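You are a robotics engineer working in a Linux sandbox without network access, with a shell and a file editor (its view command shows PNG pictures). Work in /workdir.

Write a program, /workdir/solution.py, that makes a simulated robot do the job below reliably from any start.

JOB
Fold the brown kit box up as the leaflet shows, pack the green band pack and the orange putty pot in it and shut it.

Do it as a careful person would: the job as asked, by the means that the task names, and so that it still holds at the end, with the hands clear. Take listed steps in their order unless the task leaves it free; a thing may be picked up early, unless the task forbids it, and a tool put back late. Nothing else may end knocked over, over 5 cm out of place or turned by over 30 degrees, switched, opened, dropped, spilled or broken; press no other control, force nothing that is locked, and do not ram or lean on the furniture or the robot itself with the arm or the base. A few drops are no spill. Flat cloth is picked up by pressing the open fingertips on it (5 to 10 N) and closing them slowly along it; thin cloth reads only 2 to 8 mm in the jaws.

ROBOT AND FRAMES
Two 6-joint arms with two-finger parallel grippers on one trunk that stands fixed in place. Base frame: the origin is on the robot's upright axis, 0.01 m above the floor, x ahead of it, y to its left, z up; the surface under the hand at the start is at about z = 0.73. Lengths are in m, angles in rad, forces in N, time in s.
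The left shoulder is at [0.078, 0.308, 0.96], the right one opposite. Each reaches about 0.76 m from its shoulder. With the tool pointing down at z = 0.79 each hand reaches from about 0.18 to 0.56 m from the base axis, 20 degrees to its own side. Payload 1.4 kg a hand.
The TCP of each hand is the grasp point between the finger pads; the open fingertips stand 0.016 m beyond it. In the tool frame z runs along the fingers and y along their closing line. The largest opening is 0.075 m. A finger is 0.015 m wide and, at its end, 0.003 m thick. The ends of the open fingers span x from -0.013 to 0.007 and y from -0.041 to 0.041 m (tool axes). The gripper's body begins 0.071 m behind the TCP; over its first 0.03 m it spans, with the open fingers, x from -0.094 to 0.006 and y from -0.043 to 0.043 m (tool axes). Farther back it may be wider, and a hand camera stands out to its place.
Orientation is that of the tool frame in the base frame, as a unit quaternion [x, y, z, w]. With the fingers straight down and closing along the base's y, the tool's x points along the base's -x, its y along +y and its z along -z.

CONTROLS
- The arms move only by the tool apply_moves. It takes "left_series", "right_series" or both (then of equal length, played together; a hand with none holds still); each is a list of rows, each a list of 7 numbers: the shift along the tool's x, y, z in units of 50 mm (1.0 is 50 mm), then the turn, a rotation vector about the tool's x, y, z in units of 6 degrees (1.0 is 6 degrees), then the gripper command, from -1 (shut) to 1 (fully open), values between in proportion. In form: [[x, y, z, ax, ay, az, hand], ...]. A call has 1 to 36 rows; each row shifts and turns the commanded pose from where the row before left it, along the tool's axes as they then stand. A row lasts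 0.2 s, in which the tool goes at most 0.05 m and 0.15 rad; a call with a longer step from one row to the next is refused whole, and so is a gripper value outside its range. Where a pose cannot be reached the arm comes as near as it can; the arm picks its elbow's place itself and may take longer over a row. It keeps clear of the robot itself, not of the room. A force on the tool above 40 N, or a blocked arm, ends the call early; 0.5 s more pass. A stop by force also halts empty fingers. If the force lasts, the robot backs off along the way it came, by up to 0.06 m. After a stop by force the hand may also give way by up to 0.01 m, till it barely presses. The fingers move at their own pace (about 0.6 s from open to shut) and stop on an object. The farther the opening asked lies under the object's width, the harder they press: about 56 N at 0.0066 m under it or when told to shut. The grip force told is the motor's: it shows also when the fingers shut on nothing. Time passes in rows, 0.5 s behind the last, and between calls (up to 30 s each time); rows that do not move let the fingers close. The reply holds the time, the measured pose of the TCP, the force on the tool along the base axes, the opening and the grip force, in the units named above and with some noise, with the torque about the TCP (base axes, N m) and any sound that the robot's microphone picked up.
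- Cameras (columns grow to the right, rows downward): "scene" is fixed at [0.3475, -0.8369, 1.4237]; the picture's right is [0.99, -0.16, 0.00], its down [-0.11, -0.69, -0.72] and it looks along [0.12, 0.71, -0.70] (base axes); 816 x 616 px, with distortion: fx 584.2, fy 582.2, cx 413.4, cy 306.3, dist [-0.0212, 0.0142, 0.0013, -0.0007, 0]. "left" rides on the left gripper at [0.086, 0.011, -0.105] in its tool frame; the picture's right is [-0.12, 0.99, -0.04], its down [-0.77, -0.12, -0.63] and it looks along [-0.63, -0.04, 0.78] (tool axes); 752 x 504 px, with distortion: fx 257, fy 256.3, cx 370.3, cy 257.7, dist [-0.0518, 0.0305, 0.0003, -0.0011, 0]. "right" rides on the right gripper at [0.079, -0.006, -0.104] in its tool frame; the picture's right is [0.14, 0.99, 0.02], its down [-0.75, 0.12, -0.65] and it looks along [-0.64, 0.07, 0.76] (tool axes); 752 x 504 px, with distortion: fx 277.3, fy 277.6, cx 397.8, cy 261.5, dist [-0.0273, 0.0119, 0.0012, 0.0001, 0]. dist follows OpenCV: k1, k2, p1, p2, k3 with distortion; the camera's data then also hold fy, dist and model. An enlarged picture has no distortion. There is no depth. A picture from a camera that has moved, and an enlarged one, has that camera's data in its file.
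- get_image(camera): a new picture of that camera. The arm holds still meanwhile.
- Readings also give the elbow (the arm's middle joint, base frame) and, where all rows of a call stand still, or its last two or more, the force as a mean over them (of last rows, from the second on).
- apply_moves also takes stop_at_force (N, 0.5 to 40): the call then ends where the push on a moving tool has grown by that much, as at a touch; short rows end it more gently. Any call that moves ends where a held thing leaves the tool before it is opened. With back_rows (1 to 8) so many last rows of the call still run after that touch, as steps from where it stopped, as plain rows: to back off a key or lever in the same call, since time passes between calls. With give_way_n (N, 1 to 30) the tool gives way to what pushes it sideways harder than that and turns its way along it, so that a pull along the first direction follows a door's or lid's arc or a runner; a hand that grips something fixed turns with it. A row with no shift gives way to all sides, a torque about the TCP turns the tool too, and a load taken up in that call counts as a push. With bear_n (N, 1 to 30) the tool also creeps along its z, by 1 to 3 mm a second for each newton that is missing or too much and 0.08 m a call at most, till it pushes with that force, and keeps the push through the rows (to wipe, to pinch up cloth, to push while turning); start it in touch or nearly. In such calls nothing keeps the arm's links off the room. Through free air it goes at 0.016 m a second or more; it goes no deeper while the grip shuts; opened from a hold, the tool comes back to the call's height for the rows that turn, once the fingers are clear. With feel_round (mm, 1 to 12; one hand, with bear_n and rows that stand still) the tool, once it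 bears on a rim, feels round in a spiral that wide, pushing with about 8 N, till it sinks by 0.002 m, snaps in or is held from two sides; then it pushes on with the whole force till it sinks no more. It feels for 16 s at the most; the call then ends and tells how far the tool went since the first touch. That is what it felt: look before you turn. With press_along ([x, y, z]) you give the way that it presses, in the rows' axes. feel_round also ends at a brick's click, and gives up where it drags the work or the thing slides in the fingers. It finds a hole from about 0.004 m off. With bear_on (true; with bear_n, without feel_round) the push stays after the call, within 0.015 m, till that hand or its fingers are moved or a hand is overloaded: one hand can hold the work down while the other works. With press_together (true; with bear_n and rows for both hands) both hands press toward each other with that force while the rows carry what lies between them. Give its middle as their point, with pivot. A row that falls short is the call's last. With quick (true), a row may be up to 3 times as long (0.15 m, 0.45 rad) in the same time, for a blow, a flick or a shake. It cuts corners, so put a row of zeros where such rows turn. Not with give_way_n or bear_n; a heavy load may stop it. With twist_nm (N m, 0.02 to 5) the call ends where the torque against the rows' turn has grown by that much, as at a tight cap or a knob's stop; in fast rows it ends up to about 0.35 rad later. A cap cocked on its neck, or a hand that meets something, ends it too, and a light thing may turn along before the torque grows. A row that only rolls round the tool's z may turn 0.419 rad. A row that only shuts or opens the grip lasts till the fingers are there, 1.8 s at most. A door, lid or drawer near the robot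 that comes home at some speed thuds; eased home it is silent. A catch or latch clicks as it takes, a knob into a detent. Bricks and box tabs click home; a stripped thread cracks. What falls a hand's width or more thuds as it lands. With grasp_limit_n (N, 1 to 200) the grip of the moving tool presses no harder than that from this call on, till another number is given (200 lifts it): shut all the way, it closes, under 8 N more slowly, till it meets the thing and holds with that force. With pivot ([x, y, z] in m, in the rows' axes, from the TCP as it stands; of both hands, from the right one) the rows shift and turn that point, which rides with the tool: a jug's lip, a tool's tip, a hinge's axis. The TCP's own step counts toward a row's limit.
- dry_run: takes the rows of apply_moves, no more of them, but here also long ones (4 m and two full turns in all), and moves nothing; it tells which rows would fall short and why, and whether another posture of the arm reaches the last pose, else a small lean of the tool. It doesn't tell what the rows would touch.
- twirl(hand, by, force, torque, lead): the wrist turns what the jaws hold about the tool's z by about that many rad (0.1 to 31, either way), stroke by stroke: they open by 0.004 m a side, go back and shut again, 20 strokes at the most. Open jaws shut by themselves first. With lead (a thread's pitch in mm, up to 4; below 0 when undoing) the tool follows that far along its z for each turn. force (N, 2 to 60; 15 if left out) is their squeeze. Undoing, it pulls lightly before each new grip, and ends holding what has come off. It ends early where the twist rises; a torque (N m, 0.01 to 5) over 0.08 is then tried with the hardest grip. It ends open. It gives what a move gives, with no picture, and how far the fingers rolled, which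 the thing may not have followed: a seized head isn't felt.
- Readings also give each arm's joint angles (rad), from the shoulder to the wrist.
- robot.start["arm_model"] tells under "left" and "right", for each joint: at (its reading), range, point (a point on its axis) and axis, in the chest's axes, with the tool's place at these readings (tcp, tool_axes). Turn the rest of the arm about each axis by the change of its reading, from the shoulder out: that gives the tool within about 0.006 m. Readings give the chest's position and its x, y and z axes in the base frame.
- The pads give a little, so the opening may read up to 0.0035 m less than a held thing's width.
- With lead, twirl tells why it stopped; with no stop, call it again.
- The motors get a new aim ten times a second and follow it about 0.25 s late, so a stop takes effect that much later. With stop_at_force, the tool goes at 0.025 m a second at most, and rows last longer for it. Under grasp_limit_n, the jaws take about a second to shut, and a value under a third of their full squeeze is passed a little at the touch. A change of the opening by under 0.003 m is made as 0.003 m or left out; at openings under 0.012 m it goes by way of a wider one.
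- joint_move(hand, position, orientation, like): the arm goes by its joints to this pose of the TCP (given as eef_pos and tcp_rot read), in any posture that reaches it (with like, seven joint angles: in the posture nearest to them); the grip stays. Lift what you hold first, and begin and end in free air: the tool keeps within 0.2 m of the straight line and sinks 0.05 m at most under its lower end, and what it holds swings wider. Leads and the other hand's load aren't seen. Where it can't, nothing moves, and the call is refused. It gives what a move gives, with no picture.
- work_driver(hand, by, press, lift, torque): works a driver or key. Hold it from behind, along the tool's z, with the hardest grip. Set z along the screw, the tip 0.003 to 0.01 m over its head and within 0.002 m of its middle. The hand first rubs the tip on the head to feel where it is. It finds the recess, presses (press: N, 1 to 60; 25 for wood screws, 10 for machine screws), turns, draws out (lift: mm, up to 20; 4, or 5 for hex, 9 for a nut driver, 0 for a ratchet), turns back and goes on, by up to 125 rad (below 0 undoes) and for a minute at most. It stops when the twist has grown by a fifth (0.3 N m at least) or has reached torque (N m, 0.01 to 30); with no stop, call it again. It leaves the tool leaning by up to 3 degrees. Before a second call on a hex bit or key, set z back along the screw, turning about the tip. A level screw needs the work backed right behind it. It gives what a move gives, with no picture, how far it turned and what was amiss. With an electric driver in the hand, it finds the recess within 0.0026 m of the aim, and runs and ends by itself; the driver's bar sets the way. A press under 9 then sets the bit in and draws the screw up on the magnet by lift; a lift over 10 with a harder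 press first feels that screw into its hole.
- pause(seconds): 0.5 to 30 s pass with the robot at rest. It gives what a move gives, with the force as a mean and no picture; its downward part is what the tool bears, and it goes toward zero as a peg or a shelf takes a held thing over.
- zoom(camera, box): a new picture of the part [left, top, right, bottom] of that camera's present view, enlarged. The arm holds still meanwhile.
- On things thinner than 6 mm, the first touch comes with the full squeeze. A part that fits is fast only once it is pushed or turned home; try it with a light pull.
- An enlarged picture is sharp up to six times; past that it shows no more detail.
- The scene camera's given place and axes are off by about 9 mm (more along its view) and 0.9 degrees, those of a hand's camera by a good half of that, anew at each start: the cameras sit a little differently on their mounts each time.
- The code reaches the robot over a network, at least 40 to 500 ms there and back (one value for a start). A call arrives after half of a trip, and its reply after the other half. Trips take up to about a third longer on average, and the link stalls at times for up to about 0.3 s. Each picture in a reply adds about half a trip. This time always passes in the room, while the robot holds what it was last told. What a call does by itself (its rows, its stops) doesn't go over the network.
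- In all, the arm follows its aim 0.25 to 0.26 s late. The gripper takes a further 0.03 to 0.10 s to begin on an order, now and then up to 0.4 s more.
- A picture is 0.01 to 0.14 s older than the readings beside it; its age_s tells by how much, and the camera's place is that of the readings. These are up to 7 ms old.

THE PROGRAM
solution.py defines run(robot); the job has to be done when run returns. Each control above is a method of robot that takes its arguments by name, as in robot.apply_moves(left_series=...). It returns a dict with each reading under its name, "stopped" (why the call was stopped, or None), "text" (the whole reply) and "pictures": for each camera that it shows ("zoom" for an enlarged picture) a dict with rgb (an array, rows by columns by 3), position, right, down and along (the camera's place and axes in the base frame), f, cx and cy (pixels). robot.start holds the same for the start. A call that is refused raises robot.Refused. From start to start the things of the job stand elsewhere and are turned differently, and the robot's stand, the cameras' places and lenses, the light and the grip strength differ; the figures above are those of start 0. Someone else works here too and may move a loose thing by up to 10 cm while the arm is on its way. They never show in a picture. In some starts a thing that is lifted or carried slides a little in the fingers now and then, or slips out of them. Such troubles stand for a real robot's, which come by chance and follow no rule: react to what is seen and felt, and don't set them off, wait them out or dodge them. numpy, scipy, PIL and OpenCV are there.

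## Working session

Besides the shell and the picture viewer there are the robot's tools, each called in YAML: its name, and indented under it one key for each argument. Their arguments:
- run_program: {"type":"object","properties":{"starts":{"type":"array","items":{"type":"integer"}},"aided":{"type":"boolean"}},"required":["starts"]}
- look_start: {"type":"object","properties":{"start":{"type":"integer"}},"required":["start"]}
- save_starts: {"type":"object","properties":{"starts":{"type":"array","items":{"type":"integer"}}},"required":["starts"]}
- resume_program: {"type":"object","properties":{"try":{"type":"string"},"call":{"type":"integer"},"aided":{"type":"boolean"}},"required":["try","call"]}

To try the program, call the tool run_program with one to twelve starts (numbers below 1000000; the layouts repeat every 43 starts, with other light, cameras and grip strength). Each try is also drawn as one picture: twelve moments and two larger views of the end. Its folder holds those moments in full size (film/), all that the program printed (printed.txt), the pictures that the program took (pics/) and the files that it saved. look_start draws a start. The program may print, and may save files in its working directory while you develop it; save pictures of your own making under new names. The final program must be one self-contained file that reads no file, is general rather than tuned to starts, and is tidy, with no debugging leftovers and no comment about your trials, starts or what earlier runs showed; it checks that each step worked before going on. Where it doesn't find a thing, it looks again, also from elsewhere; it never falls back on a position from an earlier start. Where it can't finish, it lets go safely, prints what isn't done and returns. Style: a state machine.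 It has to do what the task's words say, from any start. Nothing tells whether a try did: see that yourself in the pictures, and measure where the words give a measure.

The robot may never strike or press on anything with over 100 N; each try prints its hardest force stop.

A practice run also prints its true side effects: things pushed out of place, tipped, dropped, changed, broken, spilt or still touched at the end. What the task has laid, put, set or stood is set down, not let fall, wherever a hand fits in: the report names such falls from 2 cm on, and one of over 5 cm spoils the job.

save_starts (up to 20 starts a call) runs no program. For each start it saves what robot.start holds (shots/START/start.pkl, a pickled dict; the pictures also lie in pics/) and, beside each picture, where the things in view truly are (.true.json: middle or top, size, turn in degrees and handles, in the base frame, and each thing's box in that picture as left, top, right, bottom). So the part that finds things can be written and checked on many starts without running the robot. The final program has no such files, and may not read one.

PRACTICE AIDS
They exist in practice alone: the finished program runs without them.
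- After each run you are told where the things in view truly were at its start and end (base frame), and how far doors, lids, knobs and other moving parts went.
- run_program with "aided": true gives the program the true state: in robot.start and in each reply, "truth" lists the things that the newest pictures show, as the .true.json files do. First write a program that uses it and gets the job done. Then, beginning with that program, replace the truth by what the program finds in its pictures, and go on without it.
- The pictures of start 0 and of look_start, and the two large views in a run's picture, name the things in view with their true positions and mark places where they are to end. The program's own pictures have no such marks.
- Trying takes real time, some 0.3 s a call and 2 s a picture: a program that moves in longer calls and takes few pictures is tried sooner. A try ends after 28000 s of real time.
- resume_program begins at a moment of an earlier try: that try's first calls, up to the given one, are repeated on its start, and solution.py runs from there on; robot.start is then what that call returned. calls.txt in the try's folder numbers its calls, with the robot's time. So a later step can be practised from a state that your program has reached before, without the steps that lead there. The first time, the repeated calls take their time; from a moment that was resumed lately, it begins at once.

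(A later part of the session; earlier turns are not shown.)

```bash
cd /workdir && for d in runs/095_start*; do echo $d $(grep -A7 "heard: click" $d/log.txt | grep "right tip" | tail -1| cut -c1-150); done; grep -n "def peer" -A22 src/*.py | cut -c1-170; grep -n "TEXT" runs/095_start97/log.txt | tail -5 | cut -c1-200; sed -n 420,604p src/h_skills.py
```

```text
runs/095_start55 #392 t840.0 right tip [-32.5 59. 33.1] lag [2.2 1.4 0.7] F [ 0.2 0.2 -2. ] gap 12.9 0.1 tilt [-22.4 -33.8]
runs/095_start87 #513 t1035.2 right tip [-43.5 57.3 32.1] lag [ 1.4 0.9 -0.3] F [-0.2 1.5 -4.1] gap 12.9 0.0 tilt [-13.4 -38.6]
runs/095_start88
runs/095_start90 #536 t1023.3 right tip [-56.2 61. 33.3] lag [0.5 3.5 0.3] F [ 2.2 1.3 -2.8] gap 13.0 0.2 tilt [ -8.1 -40.7]
runs/095_start91
runs/095_start93
runs/095_start94
runs/095_start96 #559 t1224.4 right tip [-54.8 74.7 61.4] lag [-3. 0.4 4.8] F [-0.2 -1.4 12.7] gap 0.0 39.6 tilt [-6.7 -2.5]
runs/095_start97 #543 t1111.2 right tip [-49.4 56.3 30.7] lag [ 1.1 0.6 -1.1] F [ 1.2 1.7 -3.3] gap 12.6 0.1 tilt [-12.9 -39.3]
runs/095_start98 #354 t653.8 right tip [-36.9 55.8 31.2] lag [ 1.1 0.5 -0.5] F [-0.1 1.2 -3.5] gap 13.0 0.0 tilt [-21.8 -33.8]
src/j_pack.py:166:    def peer(self, hand, target, turn=0):
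src/j_pack.py-167-        self.park(OTHER[hand])
src/j_pack.py-168-        self.travel(hand, self.viewpoint(hand, target, turn, 0, 0.13), OPEN)
src/j_pack.py-169-        return self.picture(hand)
src/j_pack.py-170-
src/j_pack.py-171-    def takes(self, item):
src/j_pack.py-172-        found = []
src/j_pack.py-173-        for hand in HANDS:
src/j_pack.py-174-            way = (item.pose[:3, 3] - SHOULDER[hand])[:2]
src/j_pack.py-175-            far = np.interp(np.linalg.norm(way), (0.5, 0.7), (0, 1))
src/j_pack.py-176-            if item.round:
src/j_pack.py-177-                ends, turn, along = [bearing_of(way) - bearing_of(item.pose[:3, 0])], 100 - 75 * far, 9 * MM
src/j_pack.py-178-                asides = [0 * X, 0.06 * heading(120), 0.06 * heading(-120)]
src/j_pack.py-179-            else:
src/j_pack.py-180-                ends, turn, along = (0, 180), 22, 32 * MM
src/j_pack.py-181-                asides = np.outer((0, 35, 85, 130, -40), -np.sign(item.pose[0, 1]) * item.pose[:3, 1] * MM)
src/j_pack.py-182-            found += self.families(Take, (item, self.belief.box, hand), [ends, asides],
src/j_pack.py-183-                                   [(-turn, turn), (45 * far - 10, 55), (-10, 10), (-along, 0), (13 * MM, 22 * MM)])
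src/j_pack.py-184-        return found
src/j_pack.py-185-
src/j_pack.py-186-    def puts(self, take):
src/j_pack.py-187-        other, = (each for each in self.items if each is not take.item)
src/j_pack.py-188-        others = [other.packed] if other.packed is not None else other.berths
245:#368 TEXT stopped in row 4 (left hand): the held thing left the tool; the commanded pose is now the measured one ['stopped in row 4 (left hand): the held thing left the tool; the commanded pose is
383:#540 TEXT None ['heard: click, click']
        self.move(poke.hand, [poke.command(self.belief.box, *stage) for stage in poke.leg(first, last)], step)

    def raise_back(self):
        """Swings the lid up from under its edge, slides down behind it and pushes the back wall upright."""
        belief = self.belief
        now = *_, flap = [belief.angles[name] for name in COVER]
        _, y, z = apply(panel_frame("lid", belief.angles), PANELS["flap"].hinge) / MM
        lean = np.interp(sum(now), (65, 95), (-46, -32))
        keys = [("floor", y - 32, -max(z - 18, 12), now, lean + 7, 0), ("lid", 140, 17, now, lean, 1.5),
                ("lid", 134, 10, (4, 30, flap), lean - 2, 1), ("lid", 131, 0, (14, 34, flap), -50, 0.6),
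                ("lid", 131, 0, (19, 37, flap), -62, 0.4), ("lid", 30, 0, (22, 46, flap), -62, 0.5),
                ("lid", 8, 0, (55, 32, flap), -58, 1), ("back", 44, 0, (72, 28, flap), -50, 1.5),
                ("back", 44, -4, (91, 28, flap), -35, 3), ("back", 50, 0, (55, 25, flap), -55, 0),
                ("floor", -200, -65, (45, 22, flap), -45, 0)]
        poke, clamp = self.choose(self.pokes(keys, "right"), self.families(
            Clamp, ({"back": 91, "lid": 29}, "left"), [SIGNS], [PITCH, (-0.05, 0.05), (0, 30)]))
        self.lift_off()
        self.park("right")
        self.home_in("left", clamp.hover)
        clamp.pose = shifted(belief.box @ clamp.local, self.settle("left", clamp.hover(belief.box)[0]))
        self.move("left", [clamp.pose, SHUT, SHUT], 0.012, grasp_limit_n=8)
        self.hold = clamp
        self.home_in("right", poke.hover)
        self.lower(poke)
        self.expected = {"back": 42, "lid": 22}
        self.follow(poke, 0, 5)
        fine(self,'right',*COVER)
        self.follow(poke, 5, 8)
        self.call("pause", seconds=4)
        fine(self,'right',*COVER)
        self.follow(poke, 8, 10)
        self.lift_off()
        belief.loosen_box(8 * MM, 3)
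        self.look("left", "right")

    def shut_lid(self):
        """One hand brings the lid over, with a finger behind the box; the other stops the box and bends the flap in."""
        belief = self.belief
        now = *_, flap = [belief.angles[name] for name in COVER]
        over, bent, entered, caught, home = (90, 65, flap), (90, 65, 115), (90, 77, 107), (90, 85, 99), (90, 91, 90)
        lean = np.clip(sum(now[:2]) - 118, -62, -36)
        back_keys = [("lid", 70, 25, now, lean, 0), ("lid", 70, 0, now, lean, 0.3),
                     ("lid", 60, 0, (86, max(now[1], 44), flap), -36, 1), ("lid", 56, 0, (90, 61, flap), -35, 1),
                     ("lid", 70, 0, over, -33, 0.8), ("lid", 70, 0, entered, -28, 2.5), ("lid", 70, 0, caught, -24, 4),
                     ("lid", 70, 0, home, -20, 6), ("lid", 70, 60, home, -20, 0)]
        front_keys = [("floor", 100, -44, now, 33, 0), ("floor", 86, -44, over, 35, 0), ("floor", 118, -65, over, 30, 0),
                      ("flap", 28, 15, over, 25, 0), ("flap", 28, 0, over, 25, 0.5), ("flap", 28, 0, bent, 30, 2.5),
                      ("flap", 23, 0, entered, 30, 2.5), ("flap", 6, 0, caught, 30, 1.5), ("flap", 0, 25, caught, 25, 0),
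                      ("flap", -25, 20, caught, 25, 0), ("lid", 135, 22, caught, 25, 0), ("lid", 135, 0, home, 25, 6),
                      ("lid", 135, 40, home, 25, 0)]
        back, = self.choose(self.pokes(back_keys, "right", OPEN))
        front, = self.choose(self.pokes(front_keys, "left"))
        self.park("right")
        self.home_in("left", front.hover)
        self.lower(front)
        self.follow(front, 0, 1)
        self.home_in("right", lambda box: back.hover(box, 0.012))
        aside = [front.clear(belief.box, 2, 0, up) for up in (0, 0.085)]
        try:
            self.follow(back, 0, 4)
            self.where(*HANDS)
            self.move("left", aside, 0.015)
            self.enter_flap(back, front, self.poise_lid(back, front))
            self.follow(back, 6, 7, 0.008)
            fine(self,'left',*COVER)
            self.follow(front, 8, 11, 0.008)
            self.where(*HANDS)
            fine(self,'left',*COVER)
            self.follow(front, 11, 12)
            self.follow(back, 7, 8, 0.01)
        finally:
            belief.loosen_box(8 * MM, 3)
            for name, angle in zip(COVER, (60, 45, flap)):
                belief.expect(name, angle, 5)
            self.move("left", aside[1:], 0.015)
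            self.move("right", [back.clear(belief.box, number, 0, 0.02) for number in (3, 2, 0)], 0.015)

    def poise_lid(self, back, front):
        """Holds the lid at the height at which its flap clears the front wall; gives the shift that this takes."""
        belief, over, trim = self.belief, back.angles(4), 0 * Z
        for _ in range(4):
            for name, angle in over.items():
                belief.expect(name, angle, 2 if name == "back" else 5)
            belief.loosen_box(6 * MM, 2)
            self.home_in("left", lambda box: front.clear(box, 3, 0, 0.035))
            short = sum(over[name] - belief.angles[name] for name in COVER[:2])
            if abs(short) < 2.5:
                return trim
            trim = np.clip(trim - np.radians(short) * 0.06 * Z, -0.02, 0.02)
            self.move("right", [shifted(back.command(belief.box, 4, 0.8)[0], trim)], 0.01)
        raise Trouble("the lid does not come to the right height")

    def enter_flap(self, back, front, trim):
        box = self.belief.box

        def backing(number, push):
            pose, _ = back.command(box, *back.leg(number, number)[0])
            return pressing("right", shifted(pose, trim), 0.7 * push * box[:3, 1])

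        for key in range(3, 8):
            self.move_together([{"left": front.command(box, number, force), "right": backing(np.clip(number - 1, 4, 6), force)}
                                for number, force in front.leg(key, key + 1)], 0.008)
            self.where(*HANDS)
            ang(self,'left')

    def drag(self, stand):
        """Slides the flat blank to another stand under pressing fingertips."""
        belief, goal = self.belief, self.belief.box_at(stand)
        self.lift_off()
        hold, = self.choose(self.holds(((-10, 25), (-50, -20)), 10, (), [belief.box, goal]))
        self.hold_down(hold)
        hand, way = hold.hand, (goal - belief.box)[:3, 3] * [1, 1, 0]
        self.move(hand, [pressing(hand, shifted(hold.pose, share * way), hold.force * (0.4 * unit(way) - Z), hold.tip)
                         for share in np.linspace(0, 1, 4)], 0.008)
        self.where(hand)
        x, y, _ = belief.box[:3, 3] + apply(self.pose(hand) - hold.pose, hold.tip)
        self.lift_off()
        belief.expect_box(x, y, belief.yaw, 10 * MM, 5)
        self.look(hand, "scene")

    def grips(self, walls, stand):
        return self.families(Grip, (self.belief.angles,), [walls, HANDS, SIGNS], [(-48, 48), (-0.055, 0.055)],
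                             [self.belief.box, self.belief.box_at(stand)])

    def grip_wall(self, grip):
        self.lift_off()
        self.park(OTHER[grip.hand])
        self.home_in(grip.hand, grip.hover)
        box = self.belief.box
        self.move(grip.hand, [grip.hover(box, 0.04), grip.hover(box, 0), (grip.pose(box), SHUT), SHUT], 0.015, grasp_limit_n=30)
        self.where(grip.hand)

    def slide(self, grip, stand):
        box, goal = self.belief.box, self.belief.box_at(stand)
        self.move(grip.hand, [grip.pose(blend(box, goal, share), 0, 2 * MM) for share in np.linspace(0, 1, 6)], 0.012)
        self.where(*HANDS)
        goal = shifted(goal, self.lag(grip.hand) * [1, 1, 0])
        self.move(grip.hand, [grip.pose(goal), grip.hover(goal, 0), AJAR, grip.hover(goal, 0.06)], 0.012)
        self.belief.expect_box(*goal[:2, 3], stand[2], 6 * MM, 3)
        if self.belief.angles[grip.wall] < 82:
            self.expected = {grip.wall: 84}

    def shift(self, walls, stand):
        """Slides the box to another stand by one of its upright walls."""
        grip, = self.choose(self.grips(walls, stand))
        self.grip_wall(grip)
        self.slide(grip, stand)
        self.look(grip.hand, "scene")

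    def draw_out(self, walls, covered, stand):
        """Draws the blank from under a cloth that lies on these points, while the other hand keeps the cloth in place."""
        belief, way = self.belief, self.belief.box[:3, 1]
        x, y, _ = apply(inverse(belief.box), covered).T
        spot = np.clip(x[y >= np.median(y)].mean(), -0.06, 0.06), y.max() + 8 * MM
        pins = self.families(Pin, (spot, np.ptp(y) + 20 * MM), [], [(60, 120), (-5, 5), (15, 40)])
        pin, grip = self.choose(pins, self.grips(walls, stand))
        hand = pin.hand
        self.grip_wall(grip)
        self.home_in(hand, pin.hover)
        start = shifted(self.land(hand, belief.box @ pin.local), 2 * MM * Z)
        end = shifted(start, -pin.length * way)
        pinning = pressing(hand, shifted(end, -4 * MM * Z), -pin.force * Z)
        self.move(hand, [start, end, SHUT, SHUT, pinning], 0.006, grasp_limit_n=30)
        self.where(hand)
        fine(self,hand,'flap')
        self.slide(grip, stand)
        fine(self,hand,'flap')
        self.move(hand, [end, pin.gap, pin.gap, pin.gap, *(shifted(start, up * Z) for up in (5 * MM, 0.08))], 0.012)
        self.look(grip.hand, "scene")

    def viewpoint(self, hand, target, turn, sway, height):
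        peer, = self.choose(self.families(Peer, (hand, target, turn, sway, height), [], [(-0.05, 0.2), (5, 38), (0, 0.08)]))
        return peer.pose

    def calibrate(self, hand):
        self.park(OTHER[hand])
        views = []
        for spot, turn, sway, height in (((0, 0, 0), 70, 15, 0.16), ((0.04, 0, 0), 0, 0, 0.19),
                                         ((0.06, 0.04, 0), -70, -15, 0.1)):
            self.travel(hand, self.viewpoint(hand, apply(self.belief.box, spot), turn, sway, height), OPEN)
            views.append(self.picture(hand))
        find_fingertips(self.belief, hand, views)
        for view in views:
            self.take_in([view], {})
        return views
```

```bash
cd /workdir && awk -F'[# ]' '$2>=80 && $2<=280' runs/095_start93/log.txt | cut -c1-210 | head -90
```

```text
#80 drive 153 149 4.1 4
#81 drive 153 149 4.5 3
#82 drive 153 150 4.9 3
#83 drive 153 151 5.2 3
#84 t189.8 left tip [37.8 18.  24.2] lag [ 23.2 -13.4  10.2] F [2.1 1.4 5.2] gap 44.3 1.8 tilt [ 5.2 31.8]
#87 fit l 0.69 [ 291. -147.] -5 d [-5. -0. -2.] -1  far=93/82 ffe=-16~7/-1 fbe=-1/-1
#87 CK sides t194
#87 CK uncover t194
#87 draw [  296.1   -87.4 -4503.6] 13.933719929753156 [0. 0. 0. 0. 0.]
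#87 draw [  311.4   -90.7 -4503.6] 14.587727078959215 [14.7  0.   0.   0.   0. ]
#87 draw [  280.5   -88.2 -4503.6] 11.400835233305997 [0. 0. 0. 0. 0.]
#87 draw [  265.6   -93.1 -4503.6] 12.646755038726736 [0. 0. 0. 0. 0.]
#87 roomiest 14.8 13 Hold right [  10. -304.] lean [ 1. 15.] x [-0.2 -1. ] Grip left far at-55 f1 p-15 g0
#91 fit l 0.64 [ 288. -145.] -4 d [-8.  4. -2.] 0  far=93/82
#92 t216.4 left tip [89.6 57.  26. ] lag [-1.8  1.9 -0. ] F [ 3.1 -3.   0.1] gap 2.3 31.1 tilt [ 0.2 15.2]
#95 fit r 0.54 [ 290. -145.] -4 d [-7.  2. -3.] 0  
#98 t231.7 right tip [   7.8 -309.4    3.8] lag [-2.5  0.2  2.1] F [-1.   5.6 14.9] gap 60.2 0.2 tilt [ 2.1 15.2]
#99 TEXT stopped in row 10 (right hand): the force on the tool passed its limit at 90 N (the readings are from after the stop); the commanded pose is now the measured one ['stopped in row 10 (right hand): the f
#99 TROUBLE a move was cut short
#106 roomiest 24.9 5 Peer
#111 roomiest 22.1 4 Peer
#113 fit lr 0.73 [ 285. -163.] -3 d [-6.  8. -2.] 2  back=-0/20 lid=-0/-26 flap=0/10 far=89/82 fbe=-4/-8
#113 item green 1.0 [499.  38. 742.] 99
#113 item orang 1.0 [524. -57. 742.] 0
#113 draw [  288.9  -103.3 -3349.4] 12.91691619375867 [0. 4. 0. 0. 0.]
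#113 draw [  304.3  -106.2 -3349.4] 15.114782893248108 [0.  2.1 0.  0.  0. ]
#113 draw [  273.3  -104.4 -3349.4] 13.152476299578112 [0.  5.8 0.  0.  0. ]
#113 draw [  258.5  -109.5 -3349.4] 12.945088589297496 [0.  7.1 0.  0.  0. ]
#113 roomiest 13.4 13 Hold right [   7. -288.] lean [-1. 15.] x [-0.4 -0.9] Grip left far at-54 f1 p-17 g0
#118 fit l 0.55 [ 287. -163.] -3 d [-4.  8. -2.] 2  back=-0/20 flap=0/10 far=89/82 fbe=-4/-8
#119 t325.8 left tip [89.7 53.9 25.3] lag [-1.9  0.  -0.8] F [-4.3  4.9 -0.2] gap 2.3 31.4 tilt [ 0.1 16.3]
#122 fit r 0.41 [ 288. -162.] -4 d [-8. 11. -4.] 1  back=-0/19 lid=-0/-27 flap=0/10 fbe=-4/-9
#122 TROUBLE the box does not look as expected
#127 roomiest 15.4 3 Peer
#132 roomiest 43.4 6 Peer
#134 fit lr 0.72 [ 290. -161.] -3 d [-3. 10. -2.] 1  back=-0/19 lid=-0/-26 far=87/82
#134 item green 0.58 [536.  30. 743.] 40
#134 item orang 1.0 [529. -57. 742.] 0
#134 draw [  292.8  -101.2 -2661.1] 13.220744224549268 [0.  0.4 0.  0.  0. ]
#134 draw [  308.2  -103.9 -2661.1] 14.744977220827442 [0.  2.7 0.  0.  0. ]
#134 draw [  277.2  -102.5 -2661.1] 14.056013622435932 [0.  3.3 0.  0.  0. ]
#134 draw [  262.5  -107.8 -2661.1] 13.895555268693453 [0. 6. 0. 0. 0.]
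#134 roomiest 13.3 13 Hold right [  -1. -290.] lean [-1. 15.] x [-0.3 -0.9] Grip left far at-53 f1 p-17 g0
#139 fit l 0.59 [ 288. -167.] -4 d [-5.  4. -3.] 0  back=-0/19 flap=0/10
#141 fit l 0.63 [ 288. -167.] -4 d [-5.  4. -2.] 0  back=-0/19 flap=0/10
#142 t426.4 left tip [92.2 55.3 21.3] lag [ 0.7  2.9 -5. ] F [-1.2  1.5  0.5] gap 2.3 30.8 tilt [ 0.2 16.1]
#142 TROUBLE the right hand's way is barred
#145 roomiest 32.1 7 Peer
#150 roomiest 23.1 4 Peer
#153 fit lr 0.73 [ 234. -138.] 9 d [-5.  7. -2.] 2  back=-0/19 lid=-0/-26
#153 item green 0.9 [503.  41. 744.] 100
#153 item orang 1.0 [531. -53. 743.] 0
#153 draw [ 224.5  -78.5 8668.8] 13.039855535156724 [0. 0. 0. 0. 0.]
#153 draw [ 240.2  -78.2 8668.8] 16.434254817496168 [0. 0. 0. 0. 0.]
#153 draw [ 209.5  -82.9 8668.8] 13.488959235829993 [0. 0. 0. 0. 0.]
#153 draw [ 196.1  -91.  8668.8] 14.551087229675511 [0. 0. 0. 0. 0.]
#153 roomiest 14.0 10 Hold right [ -14. -315.] lean [ 2. 15.] x [-0.4 -0.9] Grip left far at-3 f1 p-9 g0
#158 fit l 0.57 [ 232. -143.] 7 d [-7.  2. -2.] 0  back=-0/19 lid=-0/-26
#160 fit l 0.62 [ 232. -143.] 7 d [-7.  2. -2.] 0  back=-0/19 lid=-0/-26
#161 t507.1 left tip [93.1  5.6 24.1] lag [ 1.7  2.2 -2. ] F [-0.9  1.7 -0.4] gap 3.8 1.7 tilt [-0.   8.9]
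#161 TROUBLE the right hand's way is barred
#164 roomiest 12.1 8 Peer
#169 roomiest 10.9 7 Peer
#171 fit lr 0.81 [ 228. -135.] 10 d [-6.  8. -2.] 1  back=-0/20 lid=-0/-26 flap=0/10
#171 item green 1.0 [502.  38. 743.] 100
#171 item orang 0.74 [524. -61. 744.] 0
#171 draw [ 217.7  -76.3 9540.8] 13.264446817589787 [0. 0. 0. 0. 0.]
#171 draw [ 233.3  -75.7 9540.8] 15.817078453847971 [0. 0. 0. 0. 0.]
#171 draw [ 202.7  -80.9 9540.8] 12.563651204109192 [0. 0. 0. 0. 0.]
#171 draw [ 189.4  -89.2 9540.8] 12.897526621818542 [0. 0. 0. 0. 0.]
#171 roomiest 13.5 10 Hold right [ -15. -318.] lean [-1. 15.] x [-0.5 -0.8] Grip left far at-0 f1 p-8 g0
#176 fit l 0.48 [ 227. -141.] 9 d [-7.  2. -2.] 0  back=-0/20 lid=-0/-26
#179 fit l 0.58 [ 227. -141.] 8 d [-7.  2. -2.] -1  back=-0/20 lid=-0/-26
#180 t590.0 left tip [94.6  0.4 24.6] lag [ 3.2  0.4 -1.5] F [ 0.4 -0.4  0.3] gap 9.5 0.1 tilt [-0.2  8.1]
#180 TROUBLE the right hand's way is barred
#183 roomiest 10.6 8 Peer
#188 roomiest 9.3 5 Peer
#191 fit lr 0.74 [253. -88.] 26 d [-6.  8. -1.] 1  back=-0/19 lid=-0/-26
#191 item green 1.0 [506.  33. 743.] 101
#191 item orang 0.61 [527. -61. 745.] 0
#191 draw [  230.9   -43.9 26024.5] 13.526876577328366 [0. 0. 0. 0. 0.]
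#191 draw [  243.2   -39.8 26024.5] 14.20994225031938 [1.9 0.  0.  0.  0. ]
#191 draw [  220.1   -51.  26024.5] 14.894408234738137 [0. 0. 0. 0. 0.]
#191 draw [  211.6   -60.7 26024.5] 13.780003596039665 [0. 0. 0. 0. 0.]
#191 roomiest 14.1 9 Hold right [ -60. -331.] lean [ 1. 15.] x [-0.5 -0.8] Grip left far at-0 f1 p-1 g0
#196 fit l 0.67 [250. -93.] 25 d [-9.  3. -1.] 0  back=-0/19 lid=-0/-26 far=87/82
#198 fit l 0.62 [250. -93.] 25 d [-9.  3. -1.] 0  back=-0/19 lid=-0/-26 far=87/82
#199 t670.5 left tip [91.2 -0.8 25.5] lag [-0.2 -0.9 -0.6] F [0.  3.2 0.4] gap 2.1 59.9 tilt [0.6 0.9]
#201 fit r 0.81 [252. -90.] 25 d [-12.   3.  -4.] 1  back=-0/19 lid=-0/-26 flap=0/9
#203 fit r 0.83 [252. -90.] 25 d [-12.   3.  -4.] 1  back=-0/19 lid=-0/-26 flap=0/9
```

```bash
cd /workdir && grep "TEXT stopped" runs/095_start93/log.txt | cut -c1-900; awk -F'[# ]' '$2>=203 && $2<=275' runs/095_start93/log.txt | grep -v " draw \| item \|Peer" | cut -c1-210 | head -50; sed -n 96,104p runs/095_start93/calls.txt; cat runs/095_start93/printed.txt | head; grep -l "CK uncover" runs/0[789]*/log.txt | while read f; do echo $f $(grep -A22 "CK uncover" $f | grep -E "right tip|TEXT|covered" | cut -c1-130); done
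```

```text
#99 TEXT stopped in row 10 (right hand): the force on the tool passed its limit at 90 N (the readings are from after the stop); the commanded pose is now the measured one ['stopped in row 10 (right hand): the force on the tool passed its limit at 90 N (the readings are from after the stop); the commanded pose is now the measured one']
#207 TEXT stopped in row 10 (right hand): the force on the tool passed its limit at 42 N (the readings are from after the stop); the commanded pose is now the measured one ['stopped in row 10 (right hand): the force on the tool passed its limit at 42 N (the readings are from after the stop); the commanded pose is now the measured one']
#235 TEXT stopped in row 10 (right hand): the force on the tool passed its limit at 43 N (the readings are from after the stop); the commanded pose is now the measured one ['stopped in row 10 (right hand): the force on the tool passed its limit at 43 N (the readings are from after the stop); the commanded pose is now the measured one']
#203 fit r 0.83 [252. -90.] 25 d [-12.   3.  -4.] 1  back=-0/19 lid=-0/-26 flap=0/9
#206 t683.3 right tip [ -64.7 -335.2    3.4] lag [-3.6 -0.2  1.8] F [-0.7  3.3 12.6] gap 59.7 0.0 tilt [ 2.1 15.2]
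#207 TEXT stopped in row 10 (right hand): the force on the tool passed its limit at 42 N (the readings are from after the stop); the commanded pose is now the measured one ['stopped in row 10 (right hand): the 
#207 TROUBLE a move was cut short
#221 fit lr 0.80 [257. -88.] 25 d [-7.  5. -4.] 1  back=-0/19 lid=-0/-26
#221 roomiest 13.9 10 Hold right [ -60. -330.] lean [-1. 15.] x [-0.5 -0.8] Grip left far at6 f1 p-1 g0
#226 fit l 0.59 [254. -89.] 25 d [-10.   4.  -4.] 1  back=-0/19 lid=-0/-26
#227 t775.7 left tip [92.  -5.9 25.8] lag [ 0.5  0.1 -0.3] F [-0.3  0.6 -0. ] gap 2.5 46.1 tilt [0.3 1.2]
#229 fit r 0.88 [256. -89.] 26 d [-13.   4.  -5.] 2  back=-0/19 lid=-0/-26 flap=0/9 far=84/90
#231 fit r 0.82 [257. -88.] 26 d [-12.   5.  -5.] 2  back=-0/19 lid=-0/-26 flap=0/9 far=84/90
#234 t789.0 right tip [ -63.2 -334.7    3.5] lag [-1.9  2.3  2.2] F [-0.3  6.6 16.2] gap 60.2 0.0 tilt [-0.4 14.4]
#235 TEXT stopped in row 10 (right hand): the force on the tool passed its limit at 43 N (the readings are from after the stop); the commanded pose is now the measured one ['stopped in row 10 (right hand): the 
#235 TROUBLE a move was cut short
#249 fit lr 0.81 [255. -77.] 26 d [-9.  2. -5.] 2  back=-0/19 lid=-0/-27
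#249 roomiest 18.0 9 Hold right [ -60. -341.] lean [ 3. 15.] x [-0.5 -0.8] Grip left far at-0 f1 p-0 g0
#253 fit l 0.61 [252. -77.] 25 d [-12.   2.  -5.] 1  back=-0/19 lid=-0/-27
#254 t881.6 left tip [90.6  0.3 27. ] lag [-1.  -0.1  1. ] F [ 0.3  0.3 -0.5] gap 2.3 59.4 tilt [0.2 0.3]
#256 fit r 0.81 [253. -76.] 25 d [-14.   4.  -5.] 1  back=-0/19 lid=-0/-27 flap=0/7 far=83/90
#261 t895.3 right tip [ -63.4 -345.5    1.9] lag [-2.2  0.4  3.8] F [0.6 1.1 8.7] gap 60.0 0.0 tilt [ 3.8 14.8]
#262 t902.3 right tip [ -61.4 -396.8   -1. ] lag [  1.  -15.4  11.9] F [-0.6  2.7 18.7] gap 0.0 34.3 tilt [ 2.9 12.9]
#263 A flap=7
#264 t904.8 left tip [97.4 25.9 29.4] lag [  4.  -11.4   2.2] F [ 2.9 -8.5  4.5] gap 2.5 32.7 tilt [-1.9  2.9]
#264 t904.8 right tip [ -61.6 -396.8   -1.1] lag [  0.8 -15.4  11.8] F [-0.3  3.4 19.9] gap 0.0 34.8 tilt [ 3.1 13. ]
#266 A flap=8
#269 fit ls 0.70 [254. -51.] 28 d [-12.   9.  -6.] 1 tilt1 back=-0/18 lid=-0/-27 flap=0/8
#273 covered 0
#273 CK sides t928
#273 stand [ 364. -110.   17.] 9.6 2
#273 roomiest 13.2 1 Grip right far at1 f-1 p-0 g0
#275 fit r 0.72 [255. -51.] 28 d [-11.   9.  -7.] 1 tilt1 back=-0/18 lid=-0/-27 flap=0/8
96 229.3 s apply_moves
97 230.3 s apply_moves
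98 231.7 s apply_moves
99 234.5 s apply_moves
100 237.3 s apply_moves
101 240.5 s apply_moves
102 248.6 s apply_moves
103 249.6 s apply_moves
104 250.6 s joint_move
Not done: turning the ears in, and all that follows it (the far back ear panel does not stay folded).
runs/077_start1/log.txt #40 t88.0 right tip [ 10.4 -303.9 1.5] lag [-1.3 1.9 3.9] F [-0.2 0.3 7.2] gap 44.8 0.1 tilt [0.3 4.5] #41 t89.3 right tip [ 10.1 -304.9 3.4] lag [-1.7 0.9 -1.2] F [ 2.6 -1.8 1. ] gap 44.8 0.5 tilt [0.2 4.5] #42 t90.8 right tip [ 11.7 -318.9 5.7] lag [-0.3 4.2 1.2] F [-2.9 4.7 2.6] gap 44.8 0.0 tilt [0.2 4.4] #43 t92.1 right tip [ 11.1 -327.7 5.7] lag [-1.6 6. 1.2] F [-1.4 2.4 2.6] gap 44.8 0.1 tilt [0.2 4.5] #44 t93.4 right tip [ 12.7 -335.8 6.5] lag [-0.7 8.2 2.1] F [-2.6 6.4 3.5] gap 44.8 0.1 tilt [-0. 3.9] #45 t94.7 right tip [ 12.7 -337.5 6. ] lag [-1.5 12.9 1.5] F [-2.1 6.7 3.6] gap 44.8 0.1 tilt [-0.2 3.6] #46 t96.1 right tip [ 14.3 -344.4 6.9] lag [-1.1 13.8 2.5] F [0. 2.7 3.7] gap 44.8 0.0 tilt [-0.3 4. ] #47 t97.1 right tip [ 13.7 -344.8 6.8] lag [-2.4 15.4 2.3] F [-1.4 7.1 4.3] gap 44.8 0.0 tilt [-0.3 4.1] #48 t98.2 right tip [ 14. -345.5 5.9] lag [-2.8 16.6 1.4] F [4.4 1.2 5.6] gap 44.8 0.1 tilt [-0.4 4.3] #89 t210.0 right tip [119.2 19.1 4.6] lag [-2.7 0.8 6.6] F [-0.3 -0.9 8.1] gap 61.9 0.1 tilt [ 7.4 -2.3] #90 t213.1 right tip [100.9 19.9 2.5] lag [ 72.3 14.4 -10.1] F [16.1 1. 5.4] gap 63.1 6.8 tilt [ 8.6 -2.8] #92 t220.1 right tip [95.1 20.5 35.4] lag [63.7 13.8 -8. ] F [12.6 1.1 2.2] gap 63.1 6.2 tilt [ 7.3 -3. ] #101 t237.7 right tip [93.5 7. 40.1] lag [29.9 2.7 -1.7] F [10.7 -0.9 1.4] gap 40.7 3.4 tilt [ 7.1 -13.4]
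runs/077_start10/log.txt #43 t87.5 right tip [120. 19.2 -0.5] lag [ 0.4 -2.1 6.1] F [ 1.7 -0.6 8.5] gap 63.8 0.2 tilt [ 6.8 -7.3] #44 t90.2 right tip [104.8 19.1 2. ] lag [73.8 11.7 5.3] F [15.4 2.3 2.8] gap 65.4 6.5 tilt [ 7.5 -7.5] #46 t96.7 right tip [93.3 18.9 34.6] lag [59.8 10.7 4.5] F [12.5 0.8 1.7] gap 65.0 5.2 tilt [ 7.3 -7.6]
runs/077_start12/log.txt #37 t94.8 right tip [-124.1 37.3 -0.9] lag [-0.4 -0.9 3.4] F [-3. -1.3 8.5] gap 55.0 0.0 tilt [-6.9 -0.7] #38 t98.0 right tip [-109.7 34.3 2.6] lag [-75.4 1.1 -24.1] F [-20.7 -1.5 5.7] gap 56.3 7.0 tilt [-7.4 -0.2] #40 t105.2 right tip [-100.4 35.1 33.7] lag [-62.1 2.1 -20.2] F [-12.2 -0.5 0.7] gap 56.0 5.4 tilt [-6.7 -0.3] #49 t124.0 right tip [-89. 30.7 42.8] lag [-25.7 1. -5. ] F [-6.7 -1.6 1.4] gap 40.5 1.9 tilt [ -7.9 -13.2]
runs/077_start13/log.txt #39 t78.2 right tip [125.7 1. 1.1] lag [ 0.5 -0.1 5.2] F [4.6 6.4 7.3] gap 53.9 0.1 tilt [6.4 2.2] #40 t80.6 right tip [108.5 2.1 1.7] lag [ 54.2 13.5 -10. ] F [13.7 4.6 5.3] gap 55.0 6.0 tilt [7.9 1.9] #42 t87.2 right tip [100.1 2.1 32.2] lag [ 45.9 9.9 -10.5] F [15. 5. 1.5] gap 54.9 5.2 tilt [7.7 1.7] #61 t123.9 right tip [88.8 3.1 38.2] lag [23. 4.1 -4.8] F [ 9.3 5.9 -0.1] gap 47.5 3.1 tilt [ 7.8 -1.1]
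runs/077_start3/log.txt #38 t89.9 right tip [125.8 2.9 0.8] lag [-1.8 -1. 5.8] F [-1.2 -1.5 6.9] gap 49.9 0.0 tilt [ 7. -11.2] #39 t92.5 right tip [108.5 3.5 2.6] lag [59.1 19.2 -5.3] F [14.5 3.4 4.9] gap 51.2 5.9 tilt [ 8.1 -11.5] #41 t99.1 right tip [99.7 3.1 33.8] lag [49.6 15.2 -6.1] F [14.9 4. 2.5] gap 50.9 4.9 tilt [ 7.8 -12. ] #60 t143.0 right tip [83. -4.9 38.7] lag [21.1 4.3 -2.5] F [9.9 3.1 0.9] gap 53.4 2.7 tilt [ 8.4 -10.4]
runs/077_start7/log.txt #37 t90.6 right tip [ 5.2 -307.3 4.2] lag [-2.6 0.5 1.4] F [-1.2 5. 9.3] gap 44.9 0.1 tilt [ 0.4 28.3] #38 t91.7 right tip [ 6.2 -307.6 5.9] lag [-1.6 0.2 -1.3] F [ 0.7 0.4 -3.7] gap 44.9 0.0 tilt [ 0.2 28.3] #39 t93.2 right tip [ 4.3 -323.1 6.7] lag [-3.4 0.4 -0.4] F [ 1.4 1. -2.3] gap 44.9 0.0 tilt [ 0.7 28.5] #40 t94.5 right tip [ 4.5 -331. 6.9] lag [-3.3 0.4 -0.4] F [ 0.4 1.9 -1.7] gap 44.9 0.0 tilt [ 0.7 28.4] #41 t95.8 right tip [ 4.2 -338.1 6.6] lag [-3.6 1.2 -0.7] F [ 1.9 3.9 -0.6] gap 44.9 0.1 tilt [ 0.7 28.3] #42 t96.9 right tip [ 4.6 -342. 6.7] lag [-3.3 1.5 -0.8] F [1.8 3.7 1.8] gap 44.9 0.0 tilt [ 0.5 28.2] #43 t98.0 right tip [ 4.6 -347.8 7.2] lag [-3.3 -0.1 -0.5] F [-0.3 2.7 0.2] gap 44.9 0.1 tilt [ 0.5 28.5] #44 t99.1 right tip [ 4.8 -347.7 7.2] lag [-3. -0.3 -0.4] F [-0.2 2.3 1.6] gap 44.9 0.1 tilt [ 0.4 28.3] #45 t100.2 right tip [ 4.8 -347.7 7.2] lag [-3. -0.5 -0.2] F [-0. 1.8 -0.1] gap 44.9 0.1 tilt [ 0.4 28.3] #88 t213.9 right tip [ -2.8 -301.6 1.4] lag [-1.7 2.9 1.4] F [-1.7 0.3 8.8] gap 44.9 0.2 tilt [ 0.3 12.7] #89 t215.0 right tip [ -2.2 -301.9 2.4] lag [-1. 2.7 -1.9] F [ 0.8 -1.4 -0.8] gap 44.9 0.1 tilt [ 0.3 12.8] #90 t216.7 right tip [ -0.5 -321.7 4.4] lag [0.1 1.8 0. ] F [-2.6 3.5 1.6] gap 44.9 0.1 tilt [ 0.2 13.2] #91 t218.0 right tip [ -1.1 -329.7 4.8] lag [-0.6 2.8 0.4] F [-2.5 3.7 2.4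] gap 44.9 0.8 tilt [ 0.2 13.6] #92 t219.3 right tip [ -1.1 -337.7 4.3] lag [-0.8 4.1 -0.1] F [-2.1 4.2 2.5] gap 44.9 0.1 tilt [ 0.4 13.2] #93 t220.4 right tip [ -1. -342.6 4.1] lag [-1.1 4.6 -0.4] F [-1.6 4.6 2.5] gap 44.9 0.1 tilt [ 0.4 13.4] #94 t221.5 right tip [ -1.4 -348.5 3.8] lag [-1.7 3.9 -0.8] F [-1.5 4.4 2.6] gap 44.9 0.1 tilt [ 0.4 13.5] #95 t222.6 right tip [ -1.3 -348.5 3.8] lag [-1.6 3.8 -0.8] F [-2.3 3.4 3. ] gap 44.9 0.1 tilt [ 0.4 13.5] #96 t223.7 right tip [ -1.3 -348.5 3.8] lag [-1.5 3.7 -0.7] F [-1.7 4.6 2.7] gap 44.9 0.1 tilt [ 0.4 13.5] #143 t344.4 right tip [126.2 33.3 -2. ] lag [ 0.1 -1.2 4.9] F [-2. -0.9 7.4] gap 51.8 0.1 tilt [ 6.9 -10.1] #144 t347.3 right tip [109.4 32.7 1.6] lag [ 70.2 14.3 -15.3] F [11.6 -0.7 0.8] gap 53.1 6.0 tilt [ 7.6 -10.1] #146 t354.3 right tip [98.3 32.1 35.8] lag [ 56.6 10.9 -11.2] F [10.5 0.5 1.7] gap 52.8 5.1 tilt [ 8. -10.3] #160 t392.5 right tip [-44.7 -2.8 -0.3] lag [-1.6 2.8 2.7] F [ 1.5 -2.8 9.8] gap 0.0 46.0 tilt [ 2.9 -19.5] #161 t394.4 right tip [-46.1 -10.9 -1.4] lag [ 6.6 42.5 20.6] F [-1. 4.9 16.5] gap 0.0 45.6 tilt [ 2.7 -17. ]
runs/081_start1/log.txt #92 t231.2 right tip [ 19.3 -311.5 7.8] lag [-2.2 -1. 5.1] F [-0.8 3.3 7.9] gap 60.0 0.0 tilt [-1.4 28.1] #93 t238.3 right tip [ 16. -353.1 4.8] lag [ 4.1 -19.1 21.5] F [-2.3 2.7 18.2] gap 5.3 30.6 tilt [-0.7 26.6] #95 t241.9 right tip [ 16.2 -352.7 3.6] lag [ 4.3 -18.7 20.3] F [-2.4 1.8 15.5] gap 4.9 31.0 tilt [-0.7 26.4] #103 covered 0 #106 t275.5 right tip [88.5 -0.1 23.9] lag [-3.1 -0.2 -2.2] F [ 7. 3.3 -0.1] gap 2.3 48.3 tilt [0.4 0.2]
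runs/081_start7/log.txt #82 t219.0 right tip [ 2.3 -321.6 8.1] lag [-3.1 -2.2 5.5] F [-1.5 4.5 10.8] gap 59.7 0.1 tilt [-2.3 27.5] #83 t226.1 right tip [ 1.4 -357.8 7. ] lag [ 6.1 -22.2 19.3] F [-1.8 0.4 18.3] gap 6.6 39.8 tilt [-2.4 26.1] #85 t229.6 right tip [ 3.3 -353.5 4. ] lag [ 7.9 -17.8 16.4] F [-1.5 5.7 16.7] gap 6.3 37.9 tilt [-2.9 24.9] #93 covered 4 #96 t267.4 right tip [89.1 0.4 25. ] lag [-2.4 0.3 -1. ] F [ 0.9 0.4 -2. ] gap 10.6 0.2 tilt [0.4 0.6]
runs/081_start9/log.txt #102 t227.0 right tip [ 12.1 -315.7 8.9] lag [-2.3 -0.8 6.2] F [-2.5 4.1 9.5] gap 60.7 0.1 tilt [-2.2 26.6] #103 t234.2 right tip [ 10.8 -350.1 6.1] lag [ 8.7 -23.4 22.2] F [ 0.6 0.3 16. ] gap 4.2 33.2 tilt [-2.4 25.2] #105 t236.3 right tip [ 7.9 -346.5 4.4] lag [ 5.8 -19.8 20.5] F [-1.8 6.3 18.8] gap 4.2 33.6 tilt [-1.5 24.5] #114 covered 0 #117 t270.5 right tip [-92.6 -0.3 27.3] lag [-1.2 -0.2 1.4] F [-2.4 -2.7 1.4] gap 6.7 0.0 tilt [ 0.1 -2.3]
runs/083_start9/log.txt #99 t210.4 right tip [ 16.9 -314.2 6.9] lag [-1.4 0.7 3.8] F [-3.7 2.8 7.9] gap 59.8 0.0 tilt [ 1.7 30. ] #100 t217.0 right tip [ 12.6 -347.4 6.4] lag [ 2.3 -20.4 26.5] F [-1.6 2.3 19.3] gap 4.6 33.7 tilt [ 2.7 29.3] #102 t219.4 right tip [ 12. -345. 5.5] lag [ 1.7 -18. 25.6] F [-1.5 6.3 20.1] gap 4.6 33.5 tilt [ 3. 29.2] #111 covered 35 #121 t283.5 right tip [ 16.6 -315.9 6.1] lag [-0.2 0.7 3.2] F [-5.3 2.6 7. ] gap 59.8 0.0 tilt [ 0.7 28.2] #122 t290.2 right tip [ 13.2 -354.3 4.2] lag [ 5.2 -21.2 24.2] F [-0.4 0.9 16.6] gap 4.8 33.7 tilt [ 1. 27.6] #124 t292.6 right tip [ 13.3 -353.4 3.4] lag [ 5.3 -20.3 23.5] F [-3. 0.2 16.5] gap 4.8 33.4 tilt [ 1.1 27.5] #133 covered 0
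runs/085_start9/log.txt #101 t213.4 right tip [ 7.4 -313.9 6.1] lag [-2.2 0.5 3.4] F [-0.8 4.2 7.6] gap 59.6 0.0 tilt [-1.2 26.6] #102 t220.1 right tip [ 2.1 -352.2 4.7] lag [ 3. -22.9 24.1] F [-0.9 3. 20.4] gap 5.5 30.6 tilt [ 0.4 26.4] #104 t222.2 right tip [ 1.8 -348. 2.7] lag [ 2.7 -18.6 22.1] F [-1.9 6.4 24.1] gap 5.3 30.9 tilt [ 0.5 25.5] #113 covered 23 #124 t279.1 right tip [ 2.7 -322.7 3.5] lag [-4.4 1.3 3.5] F [-1.2 1.6 8.7] gap 59.6 0.1 tilt [ 1.1 14.8] #125 t285.7 right tip [ 2.8 -354.7 1.8] lag [ 1. -18.3 15.7] F [-1.2 -0. 16.8] gap 5.7 33.8 tilt [ 1.2 15. ] #127 t287.8 right tip [ -0.1 -350.1 -0.5] lag [ -1.9 -13.7 13.4] F [-1.4 1.5 15.4] gap 4.6 28.3 tilt [ 1.6 13.6] #136 covered 0
runs/087_start0/log.txt #85 t181.6 right tip [ -53. -333.6 7.4] lag [-2.5 -0.8 4.6] F [-0.9 4.3 9.6] gap 58.9 0.1 tilt [ 5.6 26.9] #86 t188.2 right tip [ -55.6 -351.6 2.4] lag [ -3.6 -18. 19.1] F [-2. -0.1 13.1] gap 6.8 25.9 tilt [ 5.4 24.7] #88 t191.2 right tip [ -52.9 -344.8 -1.3] lag [ -0.6 -11.3 15.1] F [ 2. 7.5 16.4] gap 6.8 26.5 tilt [ 4.8 23.2] #96 covered 2 #99 t219.3 right tip [89.3 1.5 24.8] lag [-2.3 1.8 -1.4] F [ 3.5 0.6 -2.5] gap 9.9 0.0 tilt [0.6 0.4]
runs/087_start9/log.txt #98 t219.2 right tip [ 10.7 -317.9 5.6] lag [-0.4 -0.5 4.4] F [0.5 3.6 6.9] gap 60.1 0.0 tilt [-1.2 27.5] #99 t225.8 right tip [ 6.7 -353.4 4.2] lag [ 6. -21.1 24.7] F [-2.9 3.2 17.3] gap 4.8 33.2 tilt [-0.6 26.4] #101 t228.9 right tip [ 7. -350.4 2.5] lag [ 6.4 -18. 23. ] F [-1.2 4.4 16.7] gap 4.8 32.9 tilt [-0.5 25.7] #109 covered 0 #112 t259.4 right tip [91.8 -0.4 26.8] lag [ 0.3 -0.4 0.7] F [-0.4 -0.1 2. ] gap 2.3 32.6 tilt [ 0. -0.2]
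runs/089_start1/log.txt #104 t278.0 right tip [ 16.5 -311.1 8.9] lag [-3.3 -2.2 6.3] F [-2.1 4.1 12.6] gap 60.0 0.0 tilt [-2.4 26.8] #105 t285.1 right tip [ 16.1 -353.5 5.1] lag [ 6. -21.1 19.5] F [-3.5 2.2 18.6] gap 5.3 27.9 tilt [-2.3 25.2] #107 t288.7 right tip [ 18.7 -347.6 3. ] lag [ 8.5 -15.1 17.4] F [-1.6 8.3 22.1] gap 4.9 26.7 tilt [-2.6 23.8] #115 covered 21 #125 t346.3 right tip [ 4.7 -321.4 5.4] lag [-0.2 -1. 4.4] F [-1.8 2.4 7.6] gap 60.0 0.1 tilt [ 5.3 25.4] #126 t353.2 right tip [ 4. -355.5 2.9] lag [ 2.3 -20.5 19.4] F [ 1.5 -0.4 13.7] gap 5.3 30.6 tilt [ 5.1 24.5] #128 t356.2 right tip [ 3.9 -349.3 0.4] lag [ 2.3 -14.3 16.8] F [-0.2 6.8 18.2] gap 4.9 28.8 tilt [ 5.4 22.8] #136 covered 6 #139 t392.9 right tip [92.8 -1. 26.7] lag [ 1.4 -1. 0.7] F [-0.6 -0.1 0.6] gap 2.3 30.4 tilt [ 0.1 -0.5]
runs/089_start7/log.txt #113 t271.7 right tip [ 7.9 -319.9 7. ] lag [-2.5 -2. 4.1] F [-1.1 3.7 9.2] gap 60.1 0.0 tilt [-1. 29.5] #114 t278.7 right tip [ 7. -355.2 5.2] lag [ 5.2 -21.4 19.7] F [-2. 1.8 16.6] gap 5.3 32.1 tilt [-0.8 28.3] #116 t281.4 right tip [ 8.5 -353.7 4.2] lag [ 6.6 -19.9 18.6] F [-0.7 5.4 19.4] gap 5.3 32.3 tilt [-1.2 27.9] #124 covered 10 #127 t318.5 right tip [89.3 1.3 25.2] lag [-2.2 0.8 -0.8] F [ 0.3 0.5 -0.3] gap 10.2 0.1 tilt [ 0.3 -0.4]
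runs/090_start43/log.txt #78 t187.5 right tip [ -57.5 -326.4 9. ] lag [-2.5 1. 6.7] F [ 0.8 9.7 19. ] gap 60.1 0.0 tilt [ 0.5 23.5] #79 t194.3 right tip [ -57.6 -350.5 4.9] lag [ 3.5 -20.7 18.7] F [-1.1 0.8 12. ] gap 9.4 31.0 tilt [-0.1 22. ] #81 t197.1 right tip [ -56.5 -347.9 2.6] lag [ 4.7 -18.1 16.3] F [-0.3 -0. 9.2] gap 9.0 29.8 tilt [-0.3 21.3] #90 covered 0 #93 t236.4 right tip [-92.8 -0.1 26.7] lag [-1.3 -0. 0.6] F [-2.5 -0.8 1.3] gap 2.3 29.2 tilt [0. 0.5]
runs/090_start48/log.txt
runs/090_start52/log.txt
runs/091_start20/log.txt #90 t200.7 right tip [ 22.7 -334.5 6.1] lag [-0.7 1.5 4.3] F [-3.7 0.8 6.1] gap 60.0 0.0 tilt [ 0. 14.5] #91 t206.5 right tip [ 21.9 -347.7 -0.9] lag [ 0.7 -7.9 10.8] F [ 3.6 1. 11.3] gap 0.0 34.5 tilt [ 0.1 12.3] #93 t209.0 right tip [ 21.9 -347.7 -0.9] lag [ 0.7 -7.9 10.8] F [ 2.4 0.5 11.5] gap 0.0 35.4 tilt [ 0. 12.4] #101 covered 0
runs/091_start52/log.txt #92 t193.5 right tip [ -1. -296.8 6.4] lag [-2. 1. 4.2] F [-2.1 4.2 8.4] gap 60.1 0.1 tilt [-1.4 19.7] #93 t201.0 right tip [ 2. -355.5 6.1] lag [ 11.3 -22. 20.4] F [-2.4 1.8 20.1] gap 6.2 32.8 tilt [-1.6 19.7] #95 t204.5 right tip [ 3.9 -350.8 4.6] lag [ 13.4 -17.4 18.9] F [-0.7 6.3 21.8] gap 5.9 31.6 tilt [-2. 18.5] #103 covered 31 #115 t263.5 right tip [ 6.5 -322.3 3. ] lag [-0.9 0.9 4.6] F [-0.4 1.4 8.5] gap 59.5 0.1 tilt [ 1.4 14.9] #116 t269.9 right tip [ 3.7 -352.8 2.5] lag [ 2.1 -17.2 16.9] F [-1.3 1.1 17.9] gap 5.6 33.6 tilt [ 2.1 14.5] #118 t272.9 right tip [ 3.4 -349.9 1.1] lag [ 2. -14.2 15.5] F [-0.7 3.6 15.9] gap 5.5 32.7 tilt [ 2.2 14.1] #126 covered 0
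runs/093_start44/log.txt #103 t270.0 right tip [ 6. -307.6 6.2] lag [-5.4 0.3 4.5] F [-0.3 5.3 16.6] gap 59.8 0.0 tilt [-1.4 15.2] #104 t277.3 right tip [ 9.5 -351.3 3.9] lag [ 8.2 -14.6 14.3] F [-3.2 6.4 26. ] gap 10.1 27.0 tilt [-2.7 13.4] #106 t281.0 right tip [ 11.5 -337.1 -0.6] lag [10.1 -0.6 9.7] F [ 0.7 12.2 31.4] gap 8.0 25.8 tilt [-3.1 9.4] #114 covered 8 #117 t321.9 right tip [90.7 1.4 26.7] lag [-0.8 1.3 0.6] F [-5.8 -3.5 1.4] gap 2.4 30.1 tilt [ 0.1 -0.1]
runs/093_start50/log.txt #113 t232.5 right tip [ -6.5 -319.6 6.3] lag [-2.6 0.3 4.7] F [ 0.7 4.5 15.4] gap 59.4 0.0 tilt [ 1.7 15.1] #114 t238.7 right tip [ -7.4 -353.6 6.2] lag [ -1. -19.4 12.7] F [ 1. 1.2 16.7] gap 5.7 30.3 tilt [ 1.6 15.2] #116 t241.6 right tip [ -6.2 -349.3 4.5] lag [ 0.3 -15.1 11.1] F [ 0.1 4.3 20.8] gap 5.7 29.8 tilt [ 1.2 14.2] #124 covered 35 #134 t293.9 right tip [ 2.6 -319.1 7.1] lag [-3.3 0.4 5.7] F [-0.4 7.3 20.9] gap 59.4 0.2 tilt [-1.7 15.2] #135 t300.1 right tip [ 0.5 -354.8 6.2] lag [ 2.1 -18.3 12.6] F [-0.1 0.5 17.9] gap 7.8 30.1 tilt [-1.8 14.6] #137 t302.7 right tip [ 3.5 -347.5 3. ] lag [ 5.1 -10.9 9.5] F [ 1.3 3.2 14.7] gap 5.4 30.3 tilt [-2.4 12.4] #146 covered 14 #149 t345.9 right tip [90.6 0.7 26.7] lag [-0.9 0.6 0.7] F [4.2 2.7 2.3] gap 2.4 32.1 tilt [-0.1 0.4]
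runs/093_start95/log.txt #84 t176.1 right tip [ -2.1 -318.5 5.9] lag [-5. 0.3 4.3] F [-3.1 4.9 15.4] gap 60.0 0.1 tilt [-0.5 14.9] #85 t182.1 right tip [ -4.8 -353.7 3.9] lag [ 1.2 -16.9 15.6] F [-1.1 3.5 21.7] gap 8.4 29.4 tilt [-0.1 13.9] #87 t185.8 right tip [ -0.2 -341.1 0.9] lag [ 5.7 -4.1 12.7] F [ 0.3 9.4 28.5] gap 7.0 38.0 tilt [-1.1 10.6] #95 covered 0
runs/094_start50/log.txt #128 t229.2 right tip [ -1. -329.8 6.5] lag [-3.4 -0.4 5.3] F [ 1.2 4.8 17.4] gap 59.9 0.1 tilt [ 1.3 15.3] #129 t234.8 right tip [ -3.7 -356. 6.7] lag [ 0.2 -18.1 13.4] F [-0.6 2.9 22.8] gap 5.9 32.8 tilt [ 1.3 14.5] #131 t236.7 right tip [ -3.2 -353.4 4.9] lag [ 0.7 -15.5 11.7] F [-0.5 3.2 19.7] gap 5.7 31.7 tilt [ 1. 13.8] #139 covered 0
runs/094_start52/log.txt #92 t191.9 right tip [ 0.3 -298.5 4.8] lag [-4.4 -0.7 4.8] F [-3.5 3.5 10.9] gap 60.1 0.5 tilt [-0.6 15.2] #93 t199.0 right tip [ 0.2 -351.1 4.2] lag [ 4.5 -18. 17.1] F [-2.4 3.1 20. ] gap 9.9 27.0 tilt [-0.7 14.3] #95 t202.0 right tip [ 4.4 -336.5 0.6] lag [ 8.9 -3.4 13.8] F [ 0.7 9.8 25. ] gap 8.5 28.6 tilt [-1.6 10.6] #104 covered 32 #115 t256.9 right tip [ 12.8 -318.6 5.1] lag [-3.8 -0.9 5.1] F [-4.1 1.2 7.8] gap 60.1 0.1 tilt [ 0.4 15.1] #116 t263.5 right tip [ 12.9 -354.1 5.6] lag [ 2.4 -19.5 17.5] F [ 0.9 0.5 17.6] gap 5.7 28.1 tilt [ 0.5 15. ] #118 t266.0 right tip [ 14. -340.9 0.5] lag [ 3.9 -6.1 12.5] F [-1.9 7.5 20. ] gap 5.0 31.1 tilt [ 0.2 11.6] #126 covered 9
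runs/094_start95/log.txt #101 t236.2 right tip [ 1.6 -319.5 5.2] lag [-0.1 0.8 3.5] F [-2.9 4.6 9.3] gap 60.0 0.2 tilt [ 1.8 14.3] #102 t242.3 right tip [ -0.6 -354.7 3.9] lag [ 3.4 -15.8 15.9] F [-2.6 5.3 20.6] gap 6.7 28.5 tilt [ 2.4 13.3] #104 t246.0 right tip [ 0.7 -352.8 1.5] lag [ 4.7 -13.8 13.6] F [ 1.5 3.2 18.6] gap 4.9 33.5 tilt [ 1.8 12.9] #112 covered 0
runs/095_start87/log.txt #83 t164.2 right tip [ 18.5 -307.4 5.4] lag [-2.2 0.4 3.7] F [-2.4 4. 14.2] gap 60.0 0.1 tilt [-1.3 15. ] #84 t171.0 right tip [ 15.3 -348.1 2.2] lag [ 2.9 -13.9 13.5] F [-3. 4.6 22.9] gap 7.8 26.6 tilt [-0.3 13.3] #86 t174.0 right tip [ 15.9 -344.2 1.2] lag [ 3.5 -10. 12.4] F [-1.3 6. 23.7] gap 7.8 26.3 tilt [-0.3 12.4] #95 covered 0 #98 t215.1 right tip [90.6 1.9 27.6] lag [-0.9 1.7 1.5] F [1.8 0. 1.6] gap 2.3 30.4 tilt [-0. -1.]
runs/095_start93/log.txt #98 t231.7 right tip [ 7.8 -309.4 3.8] lag [-2.5 0.2 2.1] F [-1. 5.6 14.9] gap 60.2 0.2 tilt [ 2.1 15.2] #99 TEXT stopped in row 10 (right hand): the force on the tool passed its limit at 90 N (the readings are from after the stop); th
```

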